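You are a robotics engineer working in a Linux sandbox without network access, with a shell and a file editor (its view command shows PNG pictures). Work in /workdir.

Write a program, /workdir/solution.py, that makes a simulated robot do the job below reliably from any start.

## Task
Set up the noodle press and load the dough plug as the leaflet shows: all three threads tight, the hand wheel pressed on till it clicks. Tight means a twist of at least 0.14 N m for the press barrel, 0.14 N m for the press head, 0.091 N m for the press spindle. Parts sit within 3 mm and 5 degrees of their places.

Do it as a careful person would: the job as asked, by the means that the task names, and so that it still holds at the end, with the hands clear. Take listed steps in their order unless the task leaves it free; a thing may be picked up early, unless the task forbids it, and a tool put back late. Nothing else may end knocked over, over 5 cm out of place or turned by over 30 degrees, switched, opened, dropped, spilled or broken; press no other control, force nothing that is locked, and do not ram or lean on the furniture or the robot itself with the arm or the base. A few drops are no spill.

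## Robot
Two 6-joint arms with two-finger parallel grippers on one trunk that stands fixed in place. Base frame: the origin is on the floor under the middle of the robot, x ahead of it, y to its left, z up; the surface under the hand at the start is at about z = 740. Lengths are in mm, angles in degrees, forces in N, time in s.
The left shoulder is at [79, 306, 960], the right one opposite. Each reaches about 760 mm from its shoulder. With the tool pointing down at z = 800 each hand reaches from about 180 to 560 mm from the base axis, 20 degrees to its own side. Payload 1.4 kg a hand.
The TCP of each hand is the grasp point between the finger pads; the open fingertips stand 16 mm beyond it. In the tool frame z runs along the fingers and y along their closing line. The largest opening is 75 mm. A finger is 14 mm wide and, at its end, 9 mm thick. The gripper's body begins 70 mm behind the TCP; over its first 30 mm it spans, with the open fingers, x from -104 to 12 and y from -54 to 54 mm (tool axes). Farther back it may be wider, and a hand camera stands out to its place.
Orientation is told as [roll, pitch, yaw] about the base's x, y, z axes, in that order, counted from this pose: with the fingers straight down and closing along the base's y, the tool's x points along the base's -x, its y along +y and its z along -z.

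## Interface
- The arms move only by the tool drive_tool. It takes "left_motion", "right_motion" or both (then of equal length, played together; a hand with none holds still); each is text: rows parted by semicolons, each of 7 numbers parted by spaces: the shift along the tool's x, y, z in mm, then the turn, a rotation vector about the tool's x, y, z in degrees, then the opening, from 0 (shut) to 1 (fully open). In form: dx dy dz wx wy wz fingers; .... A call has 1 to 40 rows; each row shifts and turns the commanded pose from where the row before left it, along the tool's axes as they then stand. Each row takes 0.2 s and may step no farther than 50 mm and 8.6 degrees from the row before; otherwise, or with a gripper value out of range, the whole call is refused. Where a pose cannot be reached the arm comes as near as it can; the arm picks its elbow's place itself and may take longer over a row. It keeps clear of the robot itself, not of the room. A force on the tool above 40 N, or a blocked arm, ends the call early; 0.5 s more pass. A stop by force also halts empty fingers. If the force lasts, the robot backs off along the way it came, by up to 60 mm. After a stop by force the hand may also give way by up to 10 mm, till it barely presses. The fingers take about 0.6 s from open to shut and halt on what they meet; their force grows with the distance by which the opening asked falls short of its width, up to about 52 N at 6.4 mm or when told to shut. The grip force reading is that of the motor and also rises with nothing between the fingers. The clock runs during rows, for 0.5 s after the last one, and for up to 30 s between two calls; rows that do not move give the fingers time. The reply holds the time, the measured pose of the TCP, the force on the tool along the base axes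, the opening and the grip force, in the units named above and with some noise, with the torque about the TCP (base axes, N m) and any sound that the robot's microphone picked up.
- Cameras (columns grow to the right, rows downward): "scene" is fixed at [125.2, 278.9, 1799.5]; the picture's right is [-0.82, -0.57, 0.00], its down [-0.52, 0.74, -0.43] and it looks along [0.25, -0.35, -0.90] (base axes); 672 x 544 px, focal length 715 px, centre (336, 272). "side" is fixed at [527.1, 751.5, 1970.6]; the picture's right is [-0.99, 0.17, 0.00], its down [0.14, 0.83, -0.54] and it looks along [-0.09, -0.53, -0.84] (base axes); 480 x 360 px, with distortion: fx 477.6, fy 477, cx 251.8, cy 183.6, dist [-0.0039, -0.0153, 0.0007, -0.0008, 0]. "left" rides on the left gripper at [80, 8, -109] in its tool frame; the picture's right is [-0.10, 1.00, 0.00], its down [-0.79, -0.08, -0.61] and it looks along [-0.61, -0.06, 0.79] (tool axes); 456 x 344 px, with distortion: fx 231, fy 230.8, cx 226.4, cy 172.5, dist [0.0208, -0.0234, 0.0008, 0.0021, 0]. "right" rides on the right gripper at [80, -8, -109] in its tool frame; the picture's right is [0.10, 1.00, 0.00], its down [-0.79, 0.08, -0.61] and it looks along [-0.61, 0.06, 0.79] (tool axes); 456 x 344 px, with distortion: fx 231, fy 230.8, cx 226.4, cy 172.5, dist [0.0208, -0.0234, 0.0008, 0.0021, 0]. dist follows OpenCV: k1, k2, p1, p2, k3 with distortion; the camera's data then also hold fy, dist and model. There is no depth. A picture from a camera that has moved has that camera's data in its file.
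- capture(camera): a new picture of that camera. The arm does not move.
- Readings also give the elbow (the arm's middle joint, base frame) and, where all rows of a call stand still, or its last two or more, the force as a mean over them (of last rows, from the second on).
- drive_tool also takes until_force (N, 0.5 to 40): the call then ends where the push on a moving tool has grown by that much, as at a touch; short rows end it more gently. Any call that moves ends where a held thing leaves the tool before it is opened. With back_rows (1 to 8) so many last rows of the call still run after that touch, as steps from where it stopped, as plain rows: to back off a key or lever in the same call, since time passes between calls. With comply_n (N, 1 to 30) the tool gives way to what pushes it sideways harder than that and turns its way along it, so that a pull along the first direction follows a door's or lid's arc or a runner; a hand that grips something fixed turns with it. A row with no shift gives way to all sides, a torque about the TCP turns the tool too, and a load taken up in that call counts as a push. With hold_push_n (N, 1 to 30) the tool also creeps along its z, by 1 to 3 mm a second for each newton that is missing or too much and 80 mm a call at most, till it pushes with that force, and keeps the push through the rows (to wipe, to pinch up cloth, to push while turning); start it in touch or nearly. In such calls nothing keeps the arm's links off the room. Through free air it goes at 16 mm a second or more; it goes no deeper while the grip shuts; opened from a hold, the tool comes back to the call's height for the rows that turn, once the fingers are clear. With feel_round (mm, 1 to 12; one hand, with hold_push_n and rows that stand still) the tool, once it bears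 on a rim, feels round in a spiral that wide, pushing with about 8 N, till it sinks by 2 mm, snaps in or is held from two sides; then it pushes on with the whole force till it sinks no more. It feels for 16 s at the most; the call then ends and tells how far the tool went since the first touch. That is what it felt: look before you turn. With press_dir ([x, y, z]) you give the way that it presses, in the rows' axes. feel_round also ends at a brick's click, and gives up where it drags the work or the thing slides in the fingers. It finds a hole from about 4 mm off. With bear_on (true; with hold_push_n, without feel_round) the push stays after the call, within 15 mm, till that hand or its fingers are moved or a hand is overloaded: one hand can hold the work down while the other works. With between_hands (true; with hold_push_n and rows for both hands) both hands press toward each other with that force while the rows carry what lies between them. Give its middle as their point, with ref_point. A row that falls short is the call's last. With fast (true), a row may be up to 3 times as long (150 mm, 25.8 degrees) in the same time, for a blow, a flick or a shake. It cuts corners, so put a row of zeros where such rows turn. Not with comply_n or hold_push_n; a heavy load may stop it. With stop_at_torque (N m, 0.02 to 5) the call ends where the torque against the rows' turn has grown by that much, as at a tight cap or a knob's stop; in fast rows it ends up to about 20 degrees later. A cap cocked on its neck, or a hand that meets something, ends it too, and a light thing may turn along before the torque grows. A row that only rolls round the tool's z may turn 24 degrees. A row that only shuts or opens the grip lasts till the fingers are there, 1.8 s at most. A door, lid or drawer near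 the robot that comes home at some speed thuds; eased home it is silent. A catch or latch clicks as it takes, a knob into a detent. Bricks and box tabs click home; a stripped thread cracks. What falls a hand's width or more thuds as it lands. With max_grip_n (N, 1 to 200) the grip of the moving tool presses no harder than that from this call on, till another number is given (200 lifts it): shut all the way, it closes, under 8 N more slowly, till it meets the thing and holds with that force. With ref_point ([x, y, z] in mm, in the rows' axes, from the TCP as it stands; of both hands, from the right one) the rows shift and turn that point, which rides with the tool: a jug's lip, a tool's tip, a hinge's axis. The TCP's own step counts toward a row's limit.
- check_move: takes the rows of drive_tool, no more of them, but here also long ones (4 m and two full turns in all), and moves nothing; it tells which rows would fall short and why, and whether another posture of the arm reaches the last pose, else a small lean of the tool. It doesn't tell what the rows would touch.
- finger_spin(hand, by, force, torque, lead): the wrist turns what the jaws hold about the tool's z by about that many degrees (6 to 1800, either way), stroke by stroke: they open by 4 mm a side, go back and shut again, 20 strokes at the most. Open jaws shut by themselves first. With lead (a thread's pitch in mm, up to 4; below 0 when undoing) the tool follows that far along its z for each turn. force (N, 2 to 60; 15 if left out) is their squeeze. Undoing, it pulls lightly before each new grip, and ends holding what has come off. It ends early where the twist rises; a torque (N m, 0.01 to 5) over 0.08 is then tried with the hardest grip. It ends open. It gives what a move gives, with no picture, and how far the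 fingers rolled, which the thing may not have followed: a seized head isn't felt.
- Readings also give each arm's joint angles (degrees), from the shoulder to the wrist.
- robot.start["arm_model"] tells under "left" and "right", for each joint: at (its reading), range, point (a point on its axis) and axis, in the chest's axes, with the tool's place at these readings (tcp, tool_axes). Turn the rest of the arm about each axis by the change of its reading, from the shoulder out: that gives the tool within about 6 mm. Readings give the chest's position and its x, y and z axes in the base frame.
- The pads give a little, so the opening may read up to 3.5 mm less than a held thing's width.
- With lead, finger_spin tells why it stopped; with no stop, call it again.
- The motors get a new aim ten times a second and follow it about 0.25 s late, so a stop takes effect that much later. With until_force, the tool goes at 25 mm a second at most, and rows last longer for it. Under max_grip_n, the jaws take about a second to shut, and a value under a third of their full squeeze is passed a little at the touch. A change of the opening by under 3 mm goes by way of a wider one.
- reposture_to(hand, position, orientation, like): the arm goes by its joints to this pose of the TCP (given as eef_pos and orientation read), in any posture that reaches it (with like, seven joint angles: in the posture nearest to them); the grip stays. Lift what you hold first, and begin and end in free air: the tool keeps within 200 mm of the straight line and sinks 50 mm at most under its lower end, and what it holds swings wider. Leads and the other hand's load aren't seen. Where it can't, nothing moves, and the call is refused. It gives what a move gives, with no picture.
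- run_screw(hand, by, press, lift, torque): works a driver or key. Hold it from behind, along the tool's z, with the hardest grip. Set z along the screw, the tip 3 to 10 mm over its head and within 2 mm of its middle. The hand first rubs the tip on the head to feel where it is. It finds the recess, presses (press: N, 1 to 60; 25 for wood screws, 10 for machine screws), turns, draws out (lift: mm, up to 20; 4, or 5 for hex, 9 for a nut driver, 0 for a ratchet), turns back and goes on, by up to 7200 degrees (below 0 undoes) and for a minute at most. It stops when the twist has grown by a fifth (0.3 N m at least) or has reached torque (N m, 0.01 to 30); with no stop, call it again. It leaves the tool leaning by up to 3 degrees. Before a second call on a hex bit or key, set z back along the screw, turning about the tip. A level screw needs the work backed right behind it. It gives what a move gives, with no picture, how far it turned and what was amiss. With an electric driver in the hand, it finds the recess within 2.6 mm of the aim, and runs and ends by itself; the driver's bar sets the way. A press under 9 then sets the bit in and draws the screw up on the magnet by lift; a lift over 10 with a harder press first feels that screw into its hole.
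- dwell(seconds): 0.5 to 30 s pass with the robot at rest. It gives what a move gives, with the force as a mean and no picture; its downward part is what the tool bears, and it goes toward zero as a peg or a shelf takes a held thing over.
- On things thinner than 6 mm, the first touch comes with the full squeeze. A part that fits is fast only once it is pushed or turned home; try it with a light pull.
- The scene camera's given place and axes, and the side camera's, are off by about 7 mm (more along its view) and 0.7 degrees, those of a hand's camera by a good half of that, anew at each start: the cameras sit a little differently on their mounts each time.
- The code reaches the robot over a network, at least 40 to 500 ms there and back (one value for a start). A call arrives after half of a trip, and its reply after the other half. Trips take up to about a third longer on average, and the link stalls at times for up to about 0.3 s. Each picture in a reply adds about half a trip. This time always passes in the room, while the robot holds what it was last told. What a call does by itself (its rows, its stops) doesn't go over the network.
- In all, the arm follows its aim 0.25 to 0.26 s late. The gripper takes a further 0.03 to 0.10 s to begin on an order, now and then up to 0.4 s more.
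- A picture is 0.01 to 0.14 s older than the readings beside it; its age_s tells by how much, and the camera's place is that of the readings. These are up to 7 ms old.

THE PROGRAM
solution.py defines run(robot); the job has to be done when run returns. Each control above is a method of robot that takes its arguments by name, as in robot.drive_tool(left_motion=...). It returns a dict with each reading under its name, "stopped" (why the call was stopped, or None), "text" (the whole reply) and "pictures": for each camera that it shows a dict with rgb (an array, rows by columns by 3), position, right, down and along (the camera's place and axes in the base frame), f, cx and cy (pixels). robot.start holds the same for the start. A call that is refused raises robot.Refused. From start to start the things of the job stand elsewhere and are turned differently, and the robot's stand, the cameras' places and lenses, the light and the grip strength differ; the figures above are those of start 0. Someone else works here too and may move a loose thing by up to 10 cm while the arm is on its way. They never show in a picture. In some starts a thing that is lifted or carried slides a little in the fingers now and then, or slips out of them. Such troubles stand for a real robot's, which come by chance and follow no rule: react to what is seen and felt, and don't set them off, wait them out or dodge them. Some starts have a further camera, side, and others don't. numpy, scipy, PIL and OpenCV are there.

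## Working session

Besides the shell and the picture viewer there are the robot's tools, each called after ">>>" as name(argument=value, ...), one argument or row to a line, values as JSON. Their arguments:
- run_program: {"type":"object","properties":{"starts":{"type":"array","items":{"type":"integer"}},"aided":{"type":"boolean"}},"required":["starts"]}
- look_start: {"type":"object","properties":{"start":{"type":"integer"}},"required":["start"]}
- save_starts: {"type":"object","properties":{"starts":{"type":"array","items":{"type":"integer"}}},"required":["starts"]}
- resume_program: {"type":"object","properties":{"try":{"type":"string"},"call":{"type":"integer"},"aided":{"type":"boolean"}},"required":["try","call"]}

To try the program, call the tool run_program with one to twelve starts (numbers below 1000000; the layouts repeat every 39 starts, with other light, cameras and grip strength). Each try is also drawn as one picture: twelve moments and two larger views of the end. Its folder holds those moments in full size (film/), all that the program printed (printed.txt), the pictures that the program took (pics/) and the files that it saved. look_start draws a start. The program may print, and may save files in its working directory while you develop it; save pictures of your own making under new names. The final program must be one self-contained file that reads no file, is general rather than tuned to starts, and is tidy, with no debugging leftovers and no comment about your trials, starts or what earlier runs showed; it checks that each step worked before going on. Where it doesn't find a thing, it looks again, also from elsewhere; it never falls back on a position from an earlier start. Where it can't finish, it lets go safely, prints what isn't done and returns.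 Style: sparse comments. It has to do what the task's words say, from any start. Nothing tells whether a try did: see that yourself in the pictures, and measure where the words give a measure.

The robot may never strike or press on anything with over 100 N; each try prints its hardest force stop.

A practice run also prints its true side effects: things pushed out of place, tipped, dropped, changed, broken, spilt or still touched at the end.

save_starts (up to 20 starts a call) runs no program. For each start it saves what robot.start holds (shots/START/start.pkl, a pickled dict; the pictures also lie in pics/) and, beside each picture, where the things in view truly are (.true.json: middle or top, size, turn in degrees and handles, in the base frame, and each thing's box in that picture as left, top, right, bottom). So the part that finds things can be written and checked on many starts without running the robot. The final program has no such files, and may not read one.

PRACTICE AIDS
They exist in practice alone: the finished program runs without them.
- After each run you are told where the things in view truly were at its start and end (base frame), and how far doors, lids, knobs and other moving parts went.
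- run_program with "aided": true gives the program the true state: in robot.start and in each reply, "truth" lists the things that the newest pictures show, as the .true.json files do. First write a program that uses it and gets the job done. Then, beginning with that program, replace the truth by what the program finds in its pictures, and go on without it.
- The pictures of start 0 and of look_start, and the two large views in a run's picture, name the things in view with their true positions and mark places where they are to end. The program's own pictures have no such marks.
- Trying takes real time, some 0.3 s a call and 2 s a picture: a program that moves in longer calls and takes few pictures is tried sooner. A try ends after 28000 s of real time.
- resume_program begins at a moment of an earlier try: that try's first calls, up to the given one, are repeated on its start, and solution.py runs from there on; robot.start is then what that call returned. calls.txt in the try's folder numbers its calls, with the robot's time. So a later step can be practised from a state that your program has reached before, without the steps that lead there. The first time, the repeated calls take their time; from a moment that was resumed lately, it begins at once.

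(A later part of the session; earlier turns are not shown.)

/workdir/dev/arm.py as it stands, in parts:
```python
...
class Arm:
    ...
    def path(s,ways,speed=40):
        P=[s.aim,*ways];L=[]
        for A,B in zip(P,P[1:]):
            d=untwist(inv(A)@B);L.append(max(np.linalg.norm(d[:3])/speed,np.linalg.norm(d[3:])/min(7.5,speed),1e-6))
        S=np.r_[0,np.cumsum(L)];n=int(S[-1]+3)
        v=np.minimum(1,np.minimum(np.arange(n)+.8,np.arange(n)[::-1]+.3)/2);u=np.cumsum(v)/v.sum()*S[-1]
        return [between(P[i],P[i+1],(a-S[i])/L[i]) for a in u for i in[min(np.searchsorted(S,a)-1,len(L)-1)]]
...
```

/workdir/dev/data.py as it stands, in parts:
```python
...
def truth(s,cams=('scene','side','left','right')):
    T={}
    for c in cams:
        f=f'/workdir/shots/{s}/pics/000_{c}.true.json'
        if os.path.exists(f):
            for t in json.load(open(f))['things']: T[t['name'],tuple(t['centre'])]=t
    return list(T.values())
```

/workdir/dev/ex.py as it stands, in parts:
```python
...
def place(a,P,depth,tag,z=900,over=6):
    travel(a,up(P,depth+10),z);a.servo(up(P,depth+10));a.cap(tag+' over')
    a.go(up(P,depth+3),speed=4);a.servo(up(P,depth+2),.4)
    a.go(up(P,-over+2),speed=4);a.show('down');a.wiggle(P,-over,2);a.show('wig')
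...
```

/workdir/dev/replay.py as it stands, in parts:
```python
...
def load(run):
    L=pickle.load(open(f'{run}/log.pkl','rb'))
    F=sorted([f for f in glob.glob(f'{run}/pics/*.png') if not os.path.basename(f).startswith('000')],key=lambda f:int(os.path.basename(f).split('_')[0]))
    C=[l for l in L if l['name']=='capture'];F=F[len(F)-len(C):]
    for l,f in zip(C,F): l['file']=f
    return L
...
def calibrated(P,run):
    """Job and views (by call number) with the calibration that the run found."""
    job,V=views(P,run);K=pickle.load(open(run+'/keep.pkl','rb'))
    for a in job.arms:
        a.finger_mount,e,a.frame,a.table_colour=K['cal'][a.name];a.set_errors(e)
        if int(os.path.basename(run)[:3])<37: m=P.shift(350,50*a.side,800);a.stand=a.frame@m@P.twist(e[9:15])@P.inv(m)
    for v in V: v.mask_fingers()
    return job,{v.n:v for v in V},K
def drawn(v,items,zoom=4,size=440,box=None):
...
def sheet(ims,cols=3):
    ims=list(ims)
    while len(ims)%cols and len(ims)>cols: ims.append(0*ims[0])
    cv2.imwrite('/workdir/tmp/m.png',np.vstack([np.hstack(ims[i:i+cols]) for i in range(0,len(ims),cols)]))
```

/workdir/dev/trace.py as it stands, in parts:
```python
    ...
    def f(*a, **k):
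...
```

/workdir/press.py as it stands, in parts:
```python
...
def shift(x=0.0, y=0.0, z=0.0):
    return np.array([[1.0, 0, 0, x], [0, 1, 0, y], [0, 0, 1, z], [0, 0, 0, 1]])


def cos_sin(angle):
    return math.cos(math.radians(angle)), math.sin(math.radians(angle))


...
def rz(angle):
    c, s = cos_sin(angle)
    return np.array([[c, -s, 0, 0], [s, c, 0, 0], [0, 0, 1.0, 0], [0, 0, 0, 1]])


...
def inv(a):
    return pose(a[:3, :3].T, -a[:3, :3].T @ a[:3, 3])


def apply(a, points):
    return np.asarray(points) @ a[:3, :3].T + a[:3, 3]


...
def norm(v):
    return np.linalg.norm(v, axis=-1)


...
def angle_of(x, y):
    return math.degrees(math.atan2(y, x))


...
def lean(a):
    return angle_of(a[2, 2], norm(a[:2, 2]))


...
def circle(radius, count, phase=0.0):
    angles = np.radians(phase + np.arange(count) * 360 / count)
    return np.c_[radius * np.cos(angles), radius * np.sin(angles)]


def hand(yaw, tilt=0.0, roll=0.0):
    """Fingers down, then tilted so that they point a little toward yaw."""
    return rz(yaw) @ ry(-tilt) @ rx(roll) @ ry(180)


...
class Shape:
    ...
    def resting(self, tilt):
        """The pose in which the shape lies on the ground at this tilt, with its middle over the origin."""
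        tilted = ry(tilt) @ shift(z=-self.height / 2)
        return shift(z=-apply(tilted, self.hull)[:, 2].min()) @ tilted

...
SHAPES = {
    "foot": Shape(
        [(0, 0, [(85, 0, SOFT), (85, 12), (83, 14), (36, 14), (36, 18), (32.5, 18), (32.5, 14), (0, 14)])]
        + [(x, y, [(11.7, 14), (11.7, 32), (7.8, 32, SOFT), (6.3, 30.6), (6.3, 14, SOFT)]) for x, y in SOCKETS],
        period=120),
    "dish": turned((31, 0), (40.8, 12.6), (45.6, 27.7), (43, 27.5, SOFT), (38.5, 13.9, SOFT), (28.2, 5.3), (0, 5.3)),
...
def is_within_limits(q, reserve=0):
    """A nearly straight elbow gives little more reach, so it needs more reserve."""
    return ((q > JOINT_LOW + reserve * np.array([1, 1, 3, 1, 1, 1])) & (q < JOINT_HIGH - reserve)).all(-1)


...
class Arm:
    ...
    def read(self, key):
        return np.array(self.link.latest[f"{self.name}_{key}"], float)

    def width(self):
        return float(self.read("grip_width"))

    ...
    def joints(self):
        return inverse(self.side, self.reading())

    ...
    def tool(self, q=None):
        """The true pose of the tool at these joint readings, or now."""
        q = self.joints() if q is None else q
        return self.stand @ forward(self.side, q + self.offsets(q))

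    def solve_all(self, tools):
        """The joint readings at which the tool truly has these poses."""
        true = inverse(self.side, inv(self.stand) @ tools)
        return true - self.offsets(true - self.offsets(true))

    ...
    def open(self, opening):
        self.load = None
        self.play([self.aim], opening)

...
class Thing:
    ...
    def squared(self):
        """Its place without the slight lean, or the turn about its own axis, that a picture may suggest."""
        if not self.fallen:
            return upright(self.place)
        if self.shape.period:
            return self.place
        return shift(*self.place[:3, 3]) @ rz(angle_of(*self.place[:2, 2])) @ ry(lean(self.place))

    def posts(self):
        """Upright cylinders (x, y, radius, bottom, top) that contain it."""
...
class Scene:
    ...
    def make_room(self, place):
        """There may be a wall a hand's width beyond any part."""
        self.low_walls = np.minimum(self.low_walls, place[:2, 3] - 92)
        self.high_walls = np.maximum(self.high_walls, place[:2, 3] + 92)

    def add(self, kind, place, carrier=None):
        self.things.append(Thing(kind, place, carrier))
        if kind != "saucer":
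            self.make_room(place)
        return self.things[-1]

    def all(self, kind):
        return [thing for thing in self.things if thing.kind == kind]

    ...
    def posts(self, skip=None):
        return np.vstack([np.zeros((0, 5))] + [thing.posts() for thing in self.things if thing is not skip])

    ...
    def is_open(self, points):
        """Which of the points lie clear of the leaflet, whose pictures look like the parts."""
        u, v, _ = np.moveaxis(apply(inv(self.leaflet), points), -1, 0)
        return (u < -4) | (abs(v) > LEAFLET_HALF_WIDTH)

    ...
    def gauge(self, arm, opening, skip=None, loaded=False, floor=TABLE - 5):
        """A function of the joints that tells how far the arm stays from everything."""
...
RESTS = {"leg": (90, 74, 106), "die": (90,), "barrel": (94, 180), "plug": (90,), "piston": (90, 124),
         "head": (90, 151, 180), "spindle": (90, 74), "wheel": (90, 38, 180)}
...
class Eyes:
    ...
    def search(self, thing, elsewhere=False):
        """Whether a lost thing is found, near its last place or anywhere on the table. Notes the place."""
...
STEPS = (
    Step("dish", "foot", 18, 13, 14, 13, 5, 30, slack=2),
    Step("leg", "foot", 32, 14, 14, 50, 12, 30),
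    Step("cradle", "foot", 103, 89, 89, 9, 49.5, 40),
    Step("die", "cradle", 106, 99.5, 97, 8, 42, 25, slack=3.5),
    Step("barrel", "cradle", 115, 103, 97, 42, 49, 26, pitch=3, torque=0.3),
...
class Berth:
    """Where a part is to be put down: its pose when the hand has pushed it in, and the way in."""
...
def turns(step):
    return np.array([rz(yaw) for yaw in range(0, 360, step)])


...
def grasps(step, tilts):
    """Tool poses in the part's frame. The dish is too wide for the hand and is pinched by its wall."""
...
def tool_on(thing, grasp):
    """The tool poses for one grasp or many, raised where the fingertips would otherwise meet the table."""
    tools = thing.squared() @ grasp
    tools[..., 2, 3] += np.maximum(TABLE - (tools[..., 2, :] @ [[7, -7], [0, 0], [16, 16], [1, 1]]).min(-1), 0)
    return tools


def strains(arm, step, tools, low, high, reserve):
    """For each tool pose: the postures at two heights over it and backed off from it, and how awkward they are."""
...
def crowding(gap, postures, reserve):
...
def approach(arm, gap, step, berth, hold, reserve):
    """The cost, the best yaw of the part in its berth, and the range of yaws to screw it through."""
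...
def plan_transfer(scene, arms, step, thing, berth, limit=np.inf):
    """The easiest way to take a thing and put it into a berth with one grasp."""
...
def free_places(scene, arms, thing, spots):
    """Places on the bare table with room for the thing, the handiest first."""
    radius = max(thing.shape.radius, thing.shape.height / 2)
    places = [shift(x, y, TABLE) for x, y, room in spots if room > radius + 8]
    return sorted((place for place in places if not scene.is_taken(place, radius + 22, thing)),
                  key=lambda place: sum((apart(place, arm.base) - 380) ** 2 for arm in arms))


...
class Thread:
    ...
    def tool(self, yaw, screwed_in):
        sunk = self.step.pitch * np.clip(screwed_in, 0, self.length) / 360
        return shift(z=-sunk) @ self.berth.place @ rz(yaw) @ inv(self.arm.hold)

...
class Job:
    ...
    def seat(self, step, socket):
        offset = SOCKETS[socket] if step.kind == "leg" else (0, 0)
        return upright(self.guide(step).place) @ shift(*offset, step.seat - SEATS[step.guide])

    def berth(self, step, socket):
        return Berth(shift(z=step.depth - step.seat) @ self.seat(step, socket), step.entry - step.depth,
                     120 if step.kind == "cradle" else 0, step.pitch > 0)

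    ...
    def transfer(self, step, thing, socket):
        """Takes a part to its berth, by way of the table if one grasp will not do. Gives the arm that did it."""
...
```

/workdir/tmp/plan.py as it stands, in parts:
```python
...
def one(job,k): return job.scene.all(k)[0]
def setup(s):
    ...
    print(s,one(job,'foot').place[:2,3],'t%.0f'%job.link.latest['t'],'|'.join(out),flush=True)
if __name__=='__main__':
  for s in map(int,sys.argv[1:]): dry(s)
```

```bash
cd /workdir; grep "!!\|TROUBLE" runs/038_start41/trace.txt | head -26 | cut -c1-210; awk '/======== head/{p=1} p' runs/038_start41/trace.txt | grep "take_hold\|load\|track head" | cut -c1-200 | head -12; python - <<'EOF'
import sys;sys.path[:0]=['/workdir','/workdir/dev','/workdir/tmp']
import data
for s in (4,2,6):
    print(s,[(t['name'][-6:],t['centre'][:2]) for t in data.truth(s) if t['name'] in('press foot','press barrel','press spindle','dough saucer','dough plug')][:5])
EOF
ls shots | wc -l
```

```text
 201  387.6   load q0.80/82 best0.83 of 81  !! slid d [-1.5 -1.0 1.2 0.4 -0.4 0.0] [470.7 182.8 776.0] y110 l1.7 true[478 181 775] t2 err[-7.3 1.8 1.0]
 242  468.5   load q0.81/68 best0.87 of 81  !! slid d [1.5 0.7 2.8 -0.6 1.0 0.0] [362.3 -58.8 786.2] y110 l1.1 true[367 -62 782] t1 err[-4.7 3.2 4.2]
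 283  549.6   load q0.82/72 best0.85 of 81  !! slid d [1.6 2.5 5.2 0.2 0.4 0.1] [436.9 29.3 788.4] y80 l0.3 true[444 26 784] t2 err[-7.1 3.3 4.4]
 322  642.9   load q0.42/452 best0.65 of 141  !! slid d [1.6 5.8 -6.4 19.1 -4.8 -2.8] [421.9 -32.3 873.4] y76 l20.6 true[429 -34 845] t21 err[-7.3 1.7 28.4]
 328  663.0   load q0.54/416 best0.70 of 141  !! slid d [0.6 2.5 -0.5 8.6 -1.5 0.4] [424.5 -38.2 852.3] y80 l8.9 true[430 -40 838] t10 err[-5.4 2.0 14.3]
 333  682.3   load q0.65/390 best0.72 of 141  !! slid d [0.3 2.2 -0.9 8.7 -2.0 0.5] [426.0 -36.4 853.2] y80 l8.7 true[431 -39 840] t9 err[-4.6 2.8 13.2]
 334  694.4     play 5 !! in row 3 (left hand): the held thing left the tool F[3 -4 -2] Mz0.10 w20.1 z889.2 q5 16 lag[0.0 0.0 0.0 0.0 0.0 0.0] true[432 -46 827] t8 err[0.3 6.2 30.5]
 334  694.4 line_up TROUBLE the left arm stopped in row 3 (left hand): the held thing left the tool; the commanded pose is now the measured one
 334  694.4 put TROUBLE the left arm stopped in row 3 (left hand): the held thing left the tool; the commanded pose is now the measured one
 334  694.4 transfer TROUBLE the left arm stopped in row 3 (left hand): the held thing left the tool; the commanded pose is now the measured one
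 334  694.4 recover !! cradle true[432 -46 827] t8 err[-6.3 10.0 26.2]
 336  698.2 search !! cradle cpu147
 427 1025.8   search !! True [431.5 -40.2 831.8] y80 l2.7 true[432 -46 827] t8 err[-0.7 6.2 4.8] cpu314
 427 1025.8 look_for !! foot
 454 1073.5   load q0.77/413 best0.79 of 81  !! slid d [2.0 0.1 0.7 3.9 -3.8 2.3] [425.7 -44.3 864.2] y85 l5.5 true[429 -45 855] t6 err[-2.9 1.1 9.2]
 535 1263.0   sink !! False off[-0.9 0.1 2.9] F[1 1 5] Mz0.00 w48.7 z906.7 true[430 -35 845] t1 err[-1.4 -0.9 0.6]
 656 1532.0     play 21 !!  row 16 (right hand): the held thing left the tool F[-5 -2 -1] Mz-0.03 w30.5 z931.5 q5 -3 lag[0.0 0.0 0.0 0.0 0.0 0.0] true[462 -192 740] t180 err[14.7 -12.9 169.5]
 656 1532.0 line_up TROUBLE the right arm stopped in row 16 (right hand): the held thing left the tool; the commanded pose is now the measured one
 656 1532.0 put TROUBLE the right arm stopped in row 16 (right hand): the held thing left the tool; the commanded pose is now the measured one
 656 1532.0 transfer TROUBLE the right arm stopped in row 16 (right hand): the held thing left the tool; the commanded pose is now the measured one
 656 1532.0 recover !! head true[462 -192 740] t180 err[6.2 -14.9 25.3]
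 658 1535.9 search !! head cpu386
 664 1551.8   search !! True [460.5 -191.1 769.0] y-179 l172.0 true[462 -192 740] t180 err[-1.5 0.9 29.0] cpu400
 664 1551.8 look_for !! barrel
 671 1573.9 look_for !! head
 673 1580.2   close_in !! False
 645 1510.5   track head True q0.87/204 [479.0 -204.3 740.2] y-0 l0.1 true[480 -204 740] t0 err[-1.0 -0.3 0.2]
 649 1516.6   track head True q0.88/202 [478.8 -204.2 740.3] y-0 l0.1 true[480 -204 740] t0 err[-1.2 -0.2 0.3]
 653 1523.0   take_hold right tilt20 q[14 40 102 17 91 -3] left[1.9 -0.0 -0.7 0.1 0.1 -0.0]
 655 1525.5   load q0.86/165 best0.86 of 81   d [0.0 -0.4 0.4 0.0 -0.2 0.0] [468.2 -206.9 765.3] y0 l2.2 true[470 -207 762] t2 err[-1.8 0.1 3.3]
 668 1567.9   track head True q0.73/144 [461.8 -191.2 769.0] y178 l166.5 true[462 -192 740] t180 err[-0.2 0.8 29.0]
 671 1573.9   track head False q0.75/183 [461.8 -191.2 769.0] y178 l166.5 true[462 -192 740] t180 err[-0.2 0.8 29.0]
 673 1580.2   track head True q0.73/216 [462.8 -192.9 765.6] y179 l165.0 true[462 -192 740] t180 err[0.8 -0.9 25.6]
 675 1586.3   track head True q0.79/186 [460.1 -192.1 750.3] y0 l0.6 true[462 -192 740] t180 err[-1.9 -0.1 10.3]
 677 1591.8   track head True q0.80/189 [459.4 -191.2 751.1] y0 l0.4 true[462 -192 740] t180 err[-2.6 0.8 11.1]
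 680 1596.2   track head True q0.80/187 [459.8 -191.8 751.0] y0 l0.0 true[462 -192 740] t180 err[-2.2 0.2 11.0]
 683 1601.2   take_hold right tilt48 q[21 29 137 -32 108 12] left[1.3 0.3 0.4 -0.2 0.1 0.5]
 685 1603.7   load q0.58/138 best0.71 of 141  !! slid d [2.0 -0.2 -3.4 -0.7 5.5 0.2] [445.9 -196.5 768.4] y1 l9.4 true[446 -196 758] t176 err[-0.1 -0.5 10.4]
4 [('s foot', [295.0, 33.0]), ('h plug', [418.0, -298.0]), ('barrel', [207.0, -208.0]), ('pindle', [460.0, 163.0]), ('saucer', [264.0, -330.0])]
2 [('s foot', [431.0, -39.0]), ('h plug', [398.0, -190.0]), ('barrel', [592.0, -284.0]), ('pindle', [656.0, 252.0]), ('saucer', [364.0, -380.0])]
6 [('s foot', [363.0, -208.0]), ('h plug', [324.0, -589.0]), ('barrel', [482.0, -485.0]), ('pindle', [439.0, 97.0]), ('saucer', [364.0, -480.0])]
39
```

```bash
cd /workdir; cat > tmp/mc.py <<'EOF'
import sys,time,collections,pickle;sys.path[:0]=['/workdir','/workdir/dev','/workdir/tmp']
import press as P,numpy as np,cv2
from plan import setup,one
from multiprocessing import Pool
cv2.setNumThreads(1)
def case(a):
    s,kind,tilt,seed=a;rng=np.random.default_rng([s,seed,tilt,len(kind)])
    job,_=setup(s);sc=job.scene
    if any(not sc.all(st.kind) for st in P.STEPS): return None
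    for step in P.STEPS:
        if step.kind==kind: break
        for i,t in enumerate(sc.all(step.kind)[:3]): t.place=job.seat(step,i);t.carrier=one(job,step.guide);t.seated=True
    thing=sc.all(kind)[0];thing.carrier=None;home=thing.place
    for _ in range(200):
        xy=home[:2,3]+rng.normal(0,45,2)
        thing.place=P.shift(*xy,740)@P.rz(rng.uniform(0,360))@thing.shape.resting(tilt)@P.rz(rng.uniform(0,360)*bool(thing.shape.period))
        A,B=thing.posts(),sc.posts(thing);B=B[B[:,3]<790]
        if (P.norm(A[:,None,:2]-B[:,:2])>A[:,2:3]*.8+B[:,2]).all() and sc.is_open(np.r_[xy+[25,0],740]) and xy[1]<sc.high_walls[1]-25: break
    else: return None
    sc.make_room(thing.place);p0=thing.place;b=job.berth(step,0);t=time.time();log=[]
    def pick(st,th,halt):
        p=P.plan_transfer(sc,job.arms,st,th,halt);log.append('%s%.0f'%('' if st is step else '*',p.cost));return p
    def put(p,st,f): thing.place=f().place
    job.pick,job.put=pick,put
    try: job.transfer(step,thing,0)
    except TypeError: pass
    ok=log and not any('inf' in l for l in log)
    return (s,kind,tilt,seed,bool(ok),log,p0,time.time()-t)
if __name__=='__main__':
    kinds=sys.argv[1].split(',') if sys.argv[1]!='all' else list(P.RESTS)
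    jobs=[(s,k,t,0) for s in range(0,39,int(sys.argv[2])) for k in kinds for t in (0,*P.RESTS[k]) if not(k=='leg' and t!=90)]
    R=[r for r in Pool(2).map(case,jobs,1) if r];pickle.dump(R,open('tmp/mc.pkl','wb'))
    D=collections.defaultdict(list)
    for r in R: D[r[1:3]].append(r)
    for k,v in D.items():
        bad=[r for r in v if not r[4]]
        print(k,'%d/%d'%(len(v)-len(bad),len(v)),'cpu max %.0f'%max(r[7] for r in v),' '.join('%d:(%d,%d)%s'%(r[0],*r[6][:2,3],len(r[5])*'+') for r in bad[:9]))
EOF
time python tmp/mc.py all 1
```

```text
Still running in the background as job /tmp/bash_jobs.1000/07e88544e4c6 (pid 6069).
```

```bash
cd /workdir; sed -n 1,30p runs/038_start43/trace.txt | grep -i "barrel\|platform\|calibrate" | cut -c1-250; cat > tmp/d43.py <<'EOF'
import sys,time;sys.path[:0]=['/workdir','/workdir/dev','/workdir/tmp']
import press as P,numpy as np,re
from replay import *
np.set_printoptions(suppress=True,precision=1,linewidth=200)
def state(run,k=-1):
    job,V,K=calibrated(P,run)
    n,things=K['scenes'][k];sc=job.scene
    for k,p,c in things: sc.add(k,p)
    for t,(k,p,c) in zip(sc.things,things):
        if c is not None and c is not False: t.carrier=sc.things[c];t.seated=True
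    sc.leaflet=K['leaflet'];sc.charted=True;sc.platform_front=float(re.search(r'platform (\d+)',open(run+'/trace.txt').read())[1]);job.eyes.bare_spots=K['spots']
    return job,V,K
if __name__=='__main__':
  job,V,K=state('runs/038_start43');sc=job.scene
  step=P.STEPS[4];thing=sc.all('barrel')[0];print(thing.place[:3,3],sc.platform_front)
  arm=job.arms[0]
  G=P.grasps(step,P.TILTS);options=P.turns(15)[:,None]@G
  tools=P.tool_on(thing,options)
  q=arm.solve_all(np.stack([tools,P.shift(z=38)@tools,tools@P.shift(z=-step.clearance-10)],-3))
  gap=sc.gauge(arm,step.width+15,thing);R=[]
  for i in range(24):
    for j in range(options.shape[1]):
        if P.is_within_limits(q[i,j,0],-3): R.append(([round(gap(x),1) for x in q[i,j]],i*15,round(P.angle_of(-G[j][2,2],G[j][0,2])),q[i,j,0],q[i,j,2]))
  for r in sorted(R,key=lambda r:-min(r[0][0],r[0][2]))[:10]: print(*r)
EOF
python tmp/d43.py
```

```text
  35   63.9   calibrate right n11 [2 1 34 3 1 5 7 3 12 1 6] [0.0 0.8 0.6 -3.6 -3.0 0.0 -0.1 0.3 0.3 0.0 -0.0 -3.0 -0.3 -1.0 -0.0 0.5 0.6 0.4 -0.2 0.1 -0.0]
  70  135.8   calibrate left n12 [11 2 4 5 4 3 7 2 4 2 10 3] [-0.0 1.3 1.1 2.7 -0.2 0.1 -0.5 -0.0 0.1 -0.0 -0.1 -0.6 -0.4 -1.1 0.0 -0.2 0.5 0.0 -0.2 -0.1 -0.0]
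  70  135.8   prepare cpu47 leaflet [532.0 -5.0 740.0] y0 l0.0 platform 156
      barrel [206.4 -212.6 740.0] y-0 l0.0 true[207 -208 740] t0 err[-0.6 -4.6 0.0]
[ 206.4 -212.6  740. ] 156.0
[np.float64(31.7), np.float64(32.4), np.float64(42.7)] 0 -10 [ 22.3  16.8 134.9  41.3  88.6  21.8] [ 21.3   9.2 127.1  56.5  88.8  20.9]
[np.float64(30.5), np.float64(31.1), np.float64(51.3)] 0 -20 [ 20.1  26.1 126.3  50.3  85.6  18.8] [ 18.7  20.8 117.3  64.5  86.1  17.4]
[np.float64(30.2), np.float64(30.8), np.float64(60.3)] 0 -30 [ 18.6  35.5 117.6  59.4  83.3  15.9] [ 16.8  32.4 107.2  73.1  84.2  14.4]
[np.float64(25.8), np.float64(25.8), np.float64(25.8)] 0 0 [ 25.1   7.7 143.4  32.4  92.3  25.1] [ 24.9  -2.5 136.6  49.2  92.3  24.9]
[np.float64(22.5), np.float64(23.1), np.float64(33.2)] 15 -10 [ 26.4  17.8 133.3  42.3  90.3  11.1] [ 25.8  10.5 125.5  57.2  90.4  10.5]
[np.float64(21.9), np.float64(22.4), np.float64(51.0)] 15 -30 [ 24.6  36.8 115.1  61.5  87.6   8. ] [ 23.6  34.1 104.2  75.   88.1   7.2]
[np.float64(21.8), np.float64(22.4), np.float64(42.0)] 15 -20 [ 25.4  27.3 124.2  51.9  88.8   9.5] [ 24.6  22.4 115.   65.9  89.1   8.7]
[np.float64(21.3), np.float64(22.3), np.float64(22.9)] 345 0 [ 22.6   6.6 144.8  32.2  92.3  37.6] [ 22.4  -3.8 137.9  49.3  92.3  37.4]
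[np.float64(21.1), np.float64(21.9), np.float64(31.8)] 345 -10 [ 18.3  15.  137.3  39.7  86.9  32.8] [ 16.9   7.1 129.6  55.3  87.2  31.4]
[np.float64(20.3), np.float64(20.9), np.float64(49.3)] 345 -30 [ 12.7  33.3 121.7  56.1  79.1  24.2] [ 10.1  29.6 111.8  70.   80.3  21.8]
```

```bash
cd /workdir; python - <<'EOF'
import glob,re,collections
D=collections.defaultdict(list)
for f in sorted(glob.glob('runs/03[578]_start*/trace.txt')):
    kind=None;n=0;halt=False
    for l in open(f):
        if '========' in l: kind=l.split()[4];n=0
        if ' put ' in l and 'TROUBLE' not in l: halt='halt' in l
        if 'line_up' in l: n=0
        if 'feel_round' in l: n+=1
        m=re.search(r'sink (True|!! False) off\[(.*?)\]',l)
        if m and not halt and not('037_start18' in f and kind=='wheel'): D[kind].append((n,float(m[2].split()[2]),m[1][0],f[5:16].replace('_start','_')))
for k,v in D.items():
    print(k,len(v),dict(sorted(collections.Counter(r[0] for r in v).items())),[(r[3].strip('/'),r[0],r[1],r[2]) for r in v if r[1]>1.35 or r[0]>2][:12])
EOF
```

```text
dish 38 {0: 36, 2: 2} []
leg 108 {0: 96, 1: 6, 2: 4, 3: 1, 5: 1} [('038_41', 2, 2.0, 'T'), ('038_41', 5, 2.4, 'T'), ('038_43', 2, 1.7, 'T'), ('038_45', 3, -0.4, 'T')]
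cradle 36 {0: 35, 1: 1} []
die 36 {0: 33, 2: 2, 4: 1} [('035_23', 2, 2.9, 'T'), ('037_34', 2, 2.1, 'T'), ('038_45', 4, 3.4, 'T')]
barrel 37 {0: 18, 1: 4, 2: 7, 3: 2, 4: 1, 5: 5} [('035_20', 4, 2.4, 'T'), ('035_21', 2, 1.9, 'T'), ('035_23', 2, 1.8, 'T'), ('035_3', 2, 2.3, 'T'), ('035_5', 2, 1.7, 'T'), ('037_24', 3, 2.2, 'T'), ('037_25', 5, 2.3, 'T'), ('037_29', 3, 2.4, 'T'), ('038_35', 5, 2.3, 'T'), ('038_41', 5, 2.9, '!'), ('038_46', 5, 3.4, '!'), ('038_46', 5, 2.9, '!')]
plug 34 {0: 33, 1: 1} []
piston 34 {0: 30, 1: 3, 5: 1} [('037_31', 5, 0.6, 'T')]
head 33 {0: 26, 1: 3, 2: 2, 3: 1, 4: 1} [('037_27', 4, 2.3, 'T'), ('037_30', 2, 2.1, 'T'), ('037_37', 3, 2.4, 'T'), ('038_46', 2, 1.7, 'T')]
spindle 29 {0: 29} []
wheel 28 {0: 26, 4: 1, 5: 1} [('035_18', 4, -4.6, 'T'), ('037_37', 5, 10.1, '!')]
```

```bash
cd /workdir; cat > tmp/d43b.py <<'EOF'
from d43 import *
job,V,K=state('runs/038_start43');sc=job.scene
step=P.STEPS[4];thing=sc.all('barrel')[0];b=job.berth(step,0)
for t in sc.things: print(t.kind,t.place[:3,3],round(P.lean(t.place)),end='; ')
print(b.place[:3,3],sc.high_walls,sc.low_walls)
for arm in job.arms:
  gap=sc.gauge(arm,step.width+15,thing)
  for g in P.grasps(step,P.TILTS)[:5]: print(arm.name,round(P.angle_of(-g[2,2],g[0,2])),P.approach(arm,gap,step,b,P.inv(g),4))
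print(P.plan_transfer(sc,job.arms,step,thing,b).cost)
EOF
cd tmp; cd ..; PYTHONDONTWRITEBYTECODE=1 python tmp/d43b.py; awk '/======== barrel/{p=1} p' runs/038_start43/trace.txt | cut -c1-200 | head -12
```

```text
foot [339.6  79.1 740. ] 1; rack [446. 350. 740.] 0; leg [295.3 131.2 754.6] 0; leg [404.3  91.5 753.6] 0; leg [317.2  17.5 754.9] 0; head [ 442.2 -189.1  740. ] 0; piston [ 232.7 -116.5  740. ] 0; die [340.7  78.8 836.7] 0; cradle [340.7  78.8 828.7] 0; dish [339.3  80.5 755.3] 0; saucer [ 262.9 -332.3  740. ] 0; barrel [ 206.4 -212.6  740. ] 0; wheel [445.8 -52.8 740. ] 0; plug [ 418.3 -297.6  740. ] 0; spindle [455.8 165.2 740. ] 0; [340.7  78.8 842.7] [700. 545.] [ -inf -545.]
right 0 (np.float64(inf), 0, None)
right 10 (np.float64(inf), 0, None)
right 20 (np.float64(2.5082457229710737), 100, (100, -10))
right -10 (inf, None, None)
right 28 (np.float64(2.7603083909299935), 100, (100, -20))
left 0 (np.float64(1.1354600098156424), 320, (430, 200))
left 10 (np.float64(1.2789257130159584), 320, (420, 200))
left 20 (np.float64(1.684051612415888), 330, (410, 210))
left -10 (np.float64(4.061950766451912), 70, (70, 10))
left 28 (np.float64(2.1963764208807914), 340, (400, 220))
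inf
 273  611.4 fit_part ======== barrel cpu99
 273  611.4 take_hold TROUBLE the barrel could not be reached
 273  611.4 transfer TROUBLE the barrel could not be reached
 273  611.4 recover !! barrel true[207 -208 740] t0 err[-0.6 -4.6 0.0]
 274  614.5 look_for !! cradle
 277  623.1   track cradle True q0.81/399 [340.1 78.1 827.5] y10 l0.4 true[345 80 829] t0 err[-4.5 -1.4 -1.5]
 277  623.1 search !! barrel cpu103
 280  632.6   suspects q0.86/274 best0.86 of 19 ['[204.9 -212.4 742.0] y-0 l0.5', '[204.9 -212.4 742.0] y0 l0.5'] true[207 -208 740] t0 err[-0.6 -4.6 0.0]
 282  643.1   suspects q0.83/297 best0.83 of 19 ['[206.1 -212.8 741.4] y-0 l0.4', '[206.1 -212.8 741.4] y-0 l0.4'] true[207 -208 740] t0 err[-0.6 -4.6 0.0]
 285  663.3   suspects q0.83/295 best0.83 of 19 ['[205.6 -212.8 740.9] y0 l0.4', '[205.6 -212.8 741.0] y0 l0.4'] true[207 -208 740] t0 err[-0.6 -4.6 0.0]
 287  675.7   suspects q0.83/301 best0.83 of 19 ['[207.7 -210.5 740.1] y-0 l0.5', '[207.7 -210.5 740.2] y-0 l0.5'] true[207 -208 740] t0 err[-0.6 -4.6 0.0]
 290  693.1   suspects q0.53/79 best0.64 of 19 [] true[207 -208 740] t0 err[-0.6 -4.6 0.0]
```

```bash
cd /workdir; cat > tmp/d43b.py <<'EOF'
from d43 import *
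job,V,K=state('runs/038_start43');sc=job.scene
step=P.STEPS[4];thing=sc.all('barrel')[0];b=job.berth(step,0)
pl=P.free_places(sc,job.arms,thing,job.eyes.bare_spots);print(len(pl),len(job.eyes.bare_spots));home=thing.place
for p in pl[:40]:
    thing.place=home;c1=P.plan_transfer(sc,job.arms,step,thing,P.Berth(p,0)).cost
    thing.place=p;c2=P.plan_transfer(sc,job.arms,step,thing,b).cost
    print(p[:2,3],'%.1f %.1f'%(c1,c2),end=' | ')
EOF
python tmp/d43b.py; cat /tmp/bash_jobs.1000/07e88544e4c6/stdout
```

```text
2 257
[ 206.4 -212.6] 0.9 inf | [292.1 388.5] inf 1.4 | 
```

```bash
cd /workdir; ps aux | grep mc.py | head -4; cat /tmp/bash_jobs.1000/07e88544e4c6/stdout
```

```text
agent     6403  0.0  0.0   4320  2644 ?        S    23:13   0:00 grep mc.py
```

```bash
cd /workdir; kill -- -$(cat /tmp/bash_jobs.1000/07e88544e4c6/pid); cat > tmp/mc0.py <<'EOF'
import sys,time,collections,pickle;sys.path[:0]=['/workdir','/workdir/dev','/workdir/tmp']
import press as P,numpy as np,cv2
from plan import setup,one
from multiprocessing import Pool
cv2.setNumThreads(1)
def scene(s,kind,tilt,seed):
    rng=np.random.default_rng([s,seed,tilt,len(kind)])
    job,_=setup(s);sc=job.scene
    if any(not sc.all(st.kind) for st in P.STEPS): return None
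    for step in P.STEPS:
        if step.kind==kind: break
        for i,t in enumerate(sc.all(step.kind)[:3]): t.place=job.seat(step,i);t.carrier=one(job,step.guide);t.seated=True
    thing=sc.all(kind)[0];thing.carrier=None;home=thing.place
    for _ in range(200):
        xy=home[:2,3]+rng.normal(0,45,2)
        thing.place=P.shift(*xy,740)@P.rz(rng.uniform(0,360))@thing.shape.resting(tilt)@P.rz(rng.uniform(0,360)*bool(thing.shape.period))
        A,B=thing.posts(),sc.posts(thing);B=B[B[:,3]<790]
        if (P.norm(A[:,None,:2]-B[:,:2])>A[:,2:3]*.8+B[:,2]).all() and sc.is_open(np.r_[xy+[25,0],740]) and xy[1]<sc.high_walls[1]-25: break
    else: return None
    sc.make_room(thing.place);return job,step,thing
def pickable(job,step,thing,G,maxroll):
    options=P.turns(60 if thing.kind=='wheel' else 15)[:,None]@G;tools=P.tool_on(thing,options)
    raised=(tools-thing.squared()@options)[...,2,3];res='reach'
    for arm in job.arms:
        gap=job.scene.gauge(arm,step.width+15,thing);q,c=P.strains(arm,step,tools,0,38,3)
        if thing.fallen: c[abs(tools[...,2,1])>maxroll]=np.inf
        for i in zip(*np.unravel_index(c.argsort(None),c.shape)):
            if np.isinf(c[i]): break
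            res='crowd'
            if P.crowding(gap,q[i][::2],3)<99: return 'ok'
    return res
def case(a):
    r=scene(*a)
    if not r: return None
    job,step,thing=r;G=P.grasps(step,P.FALLEN_TILTS if thing.fallen else P.TILTS)
    r=pickable(job,step,thing,G,.35 if thing.shape.period else .1)
    if r!='ok' and thing.fallen: r+='>'+pickable(job,step,thing,G,.55)
    return a,r,thing.place
if __name__=='__main__':
    jobs=[(s,k,t,0) for s in range(39) for k in P.RESTS for t in (0,*P.RESTS[k]) if not(k=='leg' and t!=90)]
    R=[r for r in Pool(2).map(case,jobs,4) if r];D=collections.defaultdict(collections.Counter)
    for a,r,p in R: D[a[1:3]][r]+=1
    for k,v in D.items(): print(k,dict(v))
EOF
time timeout 550 python tmp/mc0.py
```

```text
('leg', 90) {'reach>crowd': 6, 'crowd>crowd': 15, 'ok': 18}
('die', 0) {'ok': 39}
('die', 90) {'crowd>crowd': 6, 'ok': 30, 'crowd>ok': 3}
('barrel', 0) {'ok': 38, 'crowd': 1}
('barrel', 94) {'ok': 32, 'crowd>ok': 5, 'crowd>crowd': 2}
('barrel', 180) {'ok': 37, 'crowd>crowd': 2}
('plug', 0) {'ok': 39}
('plug', 90) {'crowd>ok': 2, 'crowd>crowd': 5, 'ok': 31, 'reach>ok': 1}
('piston', 0) {'ok': 37, 'crowd': 2}
('piston', 90) {'crowd>crowd': 6, 'ok': 24, 'reach>crowd': 1, 'crowd>ok': 6, 'reach>reach': 2}
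('piston', 124) {'ok': 18, 'reach>crowd': 4, 'reach>reach': 3, 'crowd>crowd': 14}
('head', 0) {'ok': 38, 'crowd': 1}
('head', 90) {'ok': 36, 'reach>ok': 2, 'reach>crowd': 1}
('head', 151) {'ok': 23, 'reach>ok': 3, 'crowd>crowd': 4, 'crowd>ok': 9}
('head', 180) {'ok': 38, 'crowd>crowd': 1}
('spindle', 0) {'ok': 38, 'crowd': 1}
('spindle', 90) {'ok': 30, 'reach>crowd': 1, 'crowd>crowd': 5, 'reach>ok': 1, 'reach>reach': 2}
('spindle', 74) {'ok': 29, 'crowd>crowd': 6, 'reach>crowd': 3, 'crowd>ok': 1}
('wheel', 0) {'ok': 38, 'crowd': 1}
('wheel', 90) {'ok': 22, 'reach>ok': 15, 'reach>crowd': 2}
('wheel', 38) {'ok': 36, 'crowd>crowd': 2, 'crowd>ok': 1}
('wheel', 180) {'ok': 35, 'crowd>crowd': 4}
real	0m7.943s
user	0m13.783s
sys	0m0.896s
```

```bash
cd /workdir; cat > tmp/mc1.py <<'EOF'
from mc0 import *
import dataclasses
def dense(shape): return np.array([[x+u,y+v,z] for x,y,r,lo,hi in shape.posts for u,v in P.circle(r,16) for z in np.linspace(lo,hi,int((hi-lo)/4)+2)])
def rough(job,step,thing,psis,offs=(0,),play=14):
    sh=thing.shape;D=P.apply(thing.place,dense(sh));az=P.angle_of(*thing.place[:2,2])
    for off in offs:
      mid=P.apply(thing.place,[0,0,sh.height/2+off])
      for psi in psis:
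        F=P.shift(*mid[:2],740)@P.rz(az+psi);p=P.apply(P.inv(F),D);y=p[abs(p[:,0])<12,1];w=y.max()-y.min()
        if w+10>75: continue
        F=F@P.shift(0,(y.max()+y.min())/2)
        tools=np.array([F@P.shift(z=np.clip(mid[2]-740,7*np.abs(P.cos_sin(t)).sum(),18))@P.hand(0,t)@P.inv(P.PAD) for t in P.TILTS])
        for arm in job.arms:
            gap=job.scene.gauge(arm,min(w+play,75),thing);q,c=P.strains(arm,step,tools,0,38,3)
            if any(np.isfinite(c[i]) and P.crowding(gap,q[i][::2],3)<99 for i in range(len(c))): return True
    return False
def case(a):
    r=scene(*a)
    if not r: return None
    job,step,thing=r;G=P.grasps(step,P.FALLEN_TILTS)
    f0=pickable(job,step,thing,G,.35 if thing.shape.period else .1)=='ok'
    f1=f0 or pickable(job,step,thing,G,.55)=='ok'
    f2=f0 or rough(job,step,thing,(90,270,0,180))
    f3=f0 or rough(job,step,thing,range(0,360,15))
    f4=f3 or step.kind=='leg' and rough(job,step,thing,range(0,360,15),(-25,25))
    return a,np.array([1,f0,f1,f2,f3,f4],int),thing.place
if __name__=='__main__':
    jobs=[(s,k,t,i) for s in range(39) for i in (0,1) for k in P.RESTS for t in P.RESTS[k] if not(k=='leg' and t!=90)]
    R=[r for r in Pool(2).map(case,jobs,4) if r];D=collections.defaultdict(int)
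    for a,r,p in R: D[a[1:3]]+=r
    for k,v in D.items(): print(k,v)
EOF
time timeout 550 python tmp/mc1.py
```

```text
('leg', 90) [78 40 40 42 61 69]
('die', 90) [78 62 66 75 76 76]
('barrel', 94) [78 65 74 68 70 70]
('barrel', 180) [78 75 75 75 76 76]
('plug', 90) [78 66 71 76 78 78]
('piston', 90) [78 52 61 71 76 76]
('piston', 124) [78 38 38 69 74 74]
('head', 90) [78 69 75 76 77 77]
('head', 151) [78 50 70 77 77 77]
('head', 180) [78 77 77 77 77 77]
('spindle', 90) [78 60 63 69 74 74]
('spindle', 74) [78 61 63 66 71 71]
('wheel', 90) [78 50 73 77 78 78]
('wheel', 38) [78 72 75 78 78 78]
('wheel', 180) [78 70 70 77 78 78]
real	0m18.620s
user	0m35.050s
sys	0m1.328s
```

```bash
cd /workdir; for a in "037_start31 piston" "038_start45 leg" "038_start41 leg" "035_start23 die" "037_start34 die" "038_start46 barrel" "037_start27 head"; do set -- $a; echo "== $a"; awk -v k=$2 '/========/{p=($5==k)} p' runs/$1/trace.txt | grep -B1 -A1 "feel_round" | grep "feel_round\|sink" | sed 's/feel_round//; s/Mz[^ ]* w[^ ]*//' | cut -c13-130; done
```

```text
== 037_start31 piston
   r1.7 f2.5 F[-0 -0 2]  z950.6 true[401 -169 912] t3 err[2.3 -0.3 -0.4] 
   r2.4 f3.5 F[-1 0 3]  z950.5 true[402 -169 912] t3 err[1.5 -0.6 -0.4] 
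   r3.1 f4.5 F[-1 -0 4]  z950.3 true[402 -169 912] t3 err[1.5 -0.8 -0.6] 
   r3.8 f5.5 F[0 1 5]  z949.5 true[402 -169 911] t4 err[1.8 -0.5 -0.4] 
   r4.5 f6.5 F[2 1 1]  z935.5 true[402 -167 895] t6 err[1.7 -0.9 1.5] 
  sink True off[2.3 0.7 0.6] F[2 1 1]  z935.5 true[402 -167 895] t6 err[1.7 -0.9 1.5]
== 038_start45 leg
   r1.7 f2.5 F[0 -2 1]  z836.9 true[305 -237 772] t2 err[-1.9 2.2 -0.8] 
   r1.7 f2.5 F[0 -3 -1]  z828.1 true[305 -240 763] t1 err[-0.4 1.8 -0.5] 
   r1.7 f2.5 F[1 -2 -0]  z821.6 true[306 -240 756] t1 err[-1.2 2.0 -0.1] 
  sink True off[-0.2 -0.8 -0.4] F[0 -1 -0]  z820.4 true[306 -240 755] t1 err[-1.4 1.8 -0.3]
== 038_start41 leg
   r1.7 f2.5 F[-2 3 4]  z818.0 true[370 -61 754] t2 err[-6.7 3.0 3.3] 
   r2.4 f3.5 F[1 -2 5]  z817.9 true[370 -61 754] t2 err[-6.6 3.2 3.2] 
  sink True off[-1.1 1.4 2.0] F[1 -2 5]  z817.9 true[370 -61 754] t2 err[-6.6 3.2 3.2]
   r1.7 f2.5 F[-3 2 2]  z817.8 true[445 25 754] t3 err[-7.5 4.3 3.3] 
   r2.4 f3.5 F[1 -1 6]  z817.6 true[445 25 754] t3 err[-7.3 4.5 3.1] 
   r3.1 f4.5 F[1 -2 4]  z817.5 true[445 25 754] t3 err[-7.2 4.7 3.0] 
   r3.8 f5.5 F[0 1 6]  z817.3 true[445 25 754] t3 err[-7.4 4.5 2.8] 
   r4.5 f6.5 F[1 -1 7]  z817.2 true[445 25 754] t3 err[-7.5 4.3 2.7] 
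  sink True off[-1.3 1.0 2.4] F[1 -1 7]  z817.2 true[445 25 754] t3 err[-7.5 4.3 2.7]
== 035_start23 die
   r1.7 f2.5 F[-1 1 3]  z861.3 true[270 -3 839] t6 err[-7.9 2.1 2.9] 
   r2.4 f3.5 F[-1 0 1]  z861.3 true[270 -3 839] t6 err[-8.3 2.2 2.9] 
  sink True off[-1.0 -0.7 2.9] F[-1 0 1]  z861.3 true[270 -3 839] t6 err[-8.3 2.2 2.9]
== 037_start34 die
   r1.7 f2.5 F[-1 0 2]  z860.5 true[354 -132 844] t1 err[0.5 -0.0 -2.5] 
   r2.4 f3.5 F[-1 -0 2]  z860.3 true[354 -132 844] t0 err[0.7 0.2 -2.7] 
  sink True off[1.7 1.1 2.1] F[-1 -0 2]  z860.3 true[354 -132 844] t0 err[0.7 0.2 -2.7]
== 038_start46 barrel
   r1.7 f2.5 F[-1 -0 -1]  z906.9 true[466 -74 846] t1 err[-1.4 -1.8 1.1] 
   r2.4 f3.5 F[-2 -0 -0]  z906.7 true[467 -74 846] t1 err[-2.6 -1.8 0.9] 
   r3.1 f4.5 F[-0 -0 1]  z906.5 true[467 -74 846] t1 err[-3.0 -1.2 0.7] 
   r3.8 f5.5 F[-1 -1 1]  z906.2 true[466 -75 846] t0 err[-2.2 -0.4 0.4] 
   r4.5 f6.5 F[-0 0 4]  z906.0 true[467 -74 846] t0 err[-3.2 -1.4 0.2] 
  sink !! False off[0.1 -0.8 3.4] F[-0 0 4]  z906.0 true[467 -74 846] t0 err[-3.2 -1.4 0.2]
   r1.7 f2.5 F[0 1 0]  z906.5 true[466 -73 845] t1 err[-1.9 -1.6 1.7] 
   r2.4 f3.5 F[0 -0 2]  z906.3 true[466 -73 846] t1 err[-1.8 -1.3 0.5] 
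   r3.1 f4.5 F[-0 1 3]  z906.0 true[467 -73 846] t1 err[-3.2 -0.8 0.2] 
   r3.8 f5.5 F[-2 -0 1]  z905.9 true[466 -73 846] t1 err[-2.3 -1.3 0.1] 
   r4.5 f6.5 F[2 0 5]  z905.7 true[467 -73 845] t1 err[-3.4 -1.0 0.9] 
  sink !! False off[0.2 0.4 2.9] F[2 0 5]  z905.7 true[467 -73 845] t1 err[-3.4 -1.0 0.9]
   r1.7 f2.5 F[0 1 -1]  z903.7 true[465 -73 843] t0 err[-2.6 -0.6 0.9] 
  sink True off[-1.0 0.3 1.2] F[0 1 -1]  z903.7 true[465 -73 843] t0 err[-2.6 -0.6 0.9]
   r2.0 f3.0 F[-0 -1 -0]  z903.7 true[465 -73 843] t0 err[-2.8 -0.8 0.9] 
== 037_start27 head
   r1.7 f2.5 F[-2 -1 0]  z936.2 true[292 -120 914] t0 err[-0.1 -0.5 -0.0] 
   r2.4 f3.5 F[-1 0 1]  z936.0 true[292 -120 914] t0 err[0.2 -0.6 -0.2] 
   r3.1 f4.5 F[1 0 3]  z936.0 true[292 -120 914] t0 err[0.1 -0.4 -0.2] 
   r3.8 f5.5 F[-2 -0 3]  z935.5 true[291 -120 913] t1 err[1.0 -0.5 0.3] 
  sink True off[-0.2 -0.3 2.3] F[-2 -0 3]  z935.5 true[291 -120 913] t1 err[1.0 -0.5 0.3]
   r2.0 f3.0 F[-2 -0 0]  z936.1 true[291 -120 913] t1 err[0.7 -0.8 0.8] 
```

```bash
cd /workdir; cat > tmp/d25c.py <<'EOF'
from d43 import *
job,V,K=state('runs/038_start25');L=load('runs/038_start25');arm=job.arms[1]
for n in range(566,583):
    l=L[n]
    if 'left_eef_pos' in l['r']: job.link.latest=l['r']
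    T=[t for t in l['r'].get('truth',[]) if t['name']=='press spindle']
    print(n,l['name'][:5],len(l['k'].get('left_motion','').split(';')),arm.tool()[:3,3],arm.joints(),arm.read('contact_force'),arm.width(),T and (T[0]['centre'],T[0]['tilt']),l['r'].get('stopped'),'reach' in l['r']['text'])
print(arm.errors)
sheet([drawn(V[n],[(P.SHAPES['spindle'],[f for f in K['fits'] if f[0]==n][0][3])],box=110) for n in (568,573,577)])
EOF
python tmp/d25c.py
```

```text
566 drive 5 [714.  151.8 804.4] [ 12.4  69.1  60.1 -10.8  87.8  -3.4] [-0.8  0.1 -1. ] 23.6 ([752.0, 139.0, 767.0], 0) None False
567 drive 5 [715.5 151.5 806.7] [ 12.4  69.2  59.6 -10.6  87.8  -3.4] [-0.3  1.  -1. ] 23.6 ([752.0, 139.0, 767.0], 0) None False
568 captu 1 [715.5 151.5 806.7] [ 12.4  69.2  59.6 -10.6  87.8  -3.4] [-0.3  1.  -1. ] 23.6 ([752.0, 139.0, 767.0], 0) None False
569 drive 6 [742.  145.3 808.6] [12.5 77.7 42.6 -3.4 87.9 -3.4] [-0.6  0.8  2.1] 23.6 ([752.0, 139.0, 767.0], 0) None False
570 drive 1 [742.  145.3 808.9] [12.5 77.7 42.6 -3.3 87.9 -3.4] [ 1.8 -0.8  0.8] 23.6 ([752.0, 139.0, 767.0], 0) None False
571 drive 7 [708.1 152.9 804.1] [ 12.4  67.7  63.1 -12.   87.8  -3.4] [-1.8  0.7 -0.9] 23.6 ([752.0, 139.0, 767.0], 0) None False
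572 drive 6 [702.  156.1 810.7] [ 12.3  65.1  67.1 -13.9  87.8  -3.4] [ 1.9 -0.9  0.2] 23.6 ([752.0, 139.0, 767.0], 0) None False
573 captu 1 [702.  156.1 810.7] [ 12.3  65.1  67.1 -13.9  87.8  -3.4] [ 1.9 -0.9  0.2] 23.6 ([752.0, 139.0, 767.0], 0) None False
574 drive 4 [716.  154.5 811.7] [ 12.1  68.4  60.5 -11.3  87.7  -3.4] [-3.3 -0.1  0.3] 23.6 ([752.0, 139.0, 767.0], 0) None False
575 drive 10 [716.1 155.2 808.5] [ 12.1  68.9  60.  -10.9  87.8  -3.5] [-0.2  0.1  0.5] 23.6 ([752.0, 139.0, 767.0], 0) None False
576 drive 5 [715.1 155.4 807. ] [ 12.1  68.8  60.4 -11.1  87.8  -3.5] [ 1.2  0.4 -0.5] 23.6 ([752.0, 139.0, 767.0], 0) None False
577 captu 1 [715.1 155.4 807. ] [ 12.1  68.8  60.4 -11.1  87.8  -3.5] [ 1.2  0.4 -0.5] 23.6 ([752.0, 139.0, 767.0], 0) None False
578 drive 6 [742.4 147.9 806.2] [12.3 78.1 41.9 -2.7 87.9 -3.5] [ 6.1 -0.5 -0.1] 23.6 ([752.0, 139.0, 767.0], 0) None False
579 drive 1 [742.3 147.8 806.1] [12.3 78.1 42.  -2.8 87.9 -3.4] [ 5.9 -0.5  0.2] 23.6 ([752.0, 139.0, 767.0], 0) None False
580 drive 7 [707.  156.  800.3] [ 12.2  67.7  63.6 -12.3  87.9  -3.4] [-1.   0.3  0.1] 23.6 ([738.0, 152.0, 752.0], 74) None False
581 drive 6 [702.1 157.9 810.4] [ 12.2  65.1  67.3 -14.   87.9  -3.4] [ 2.2 -0.8 -1.2] 23.6 ([738.0, 152.0, 752.0], 74) None False
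582 captu 1 [702.1 157.9 810.4] [ 12.2  65.1  67.3 -14.   87.9  -3.4] [ 2.2 -0.8 -1.2] 23.6 ([738.0, 152.0, 752.0], 74) None False
[-0.   1.  -0.4 -4.1 -0.5  1.8 -0.1 -0.2 -0.1  0.1  0.1 -2.2 -0.5 -0.8  0.  -0.1 -0.2 -1.2 -0.1  0.   0. ]
```

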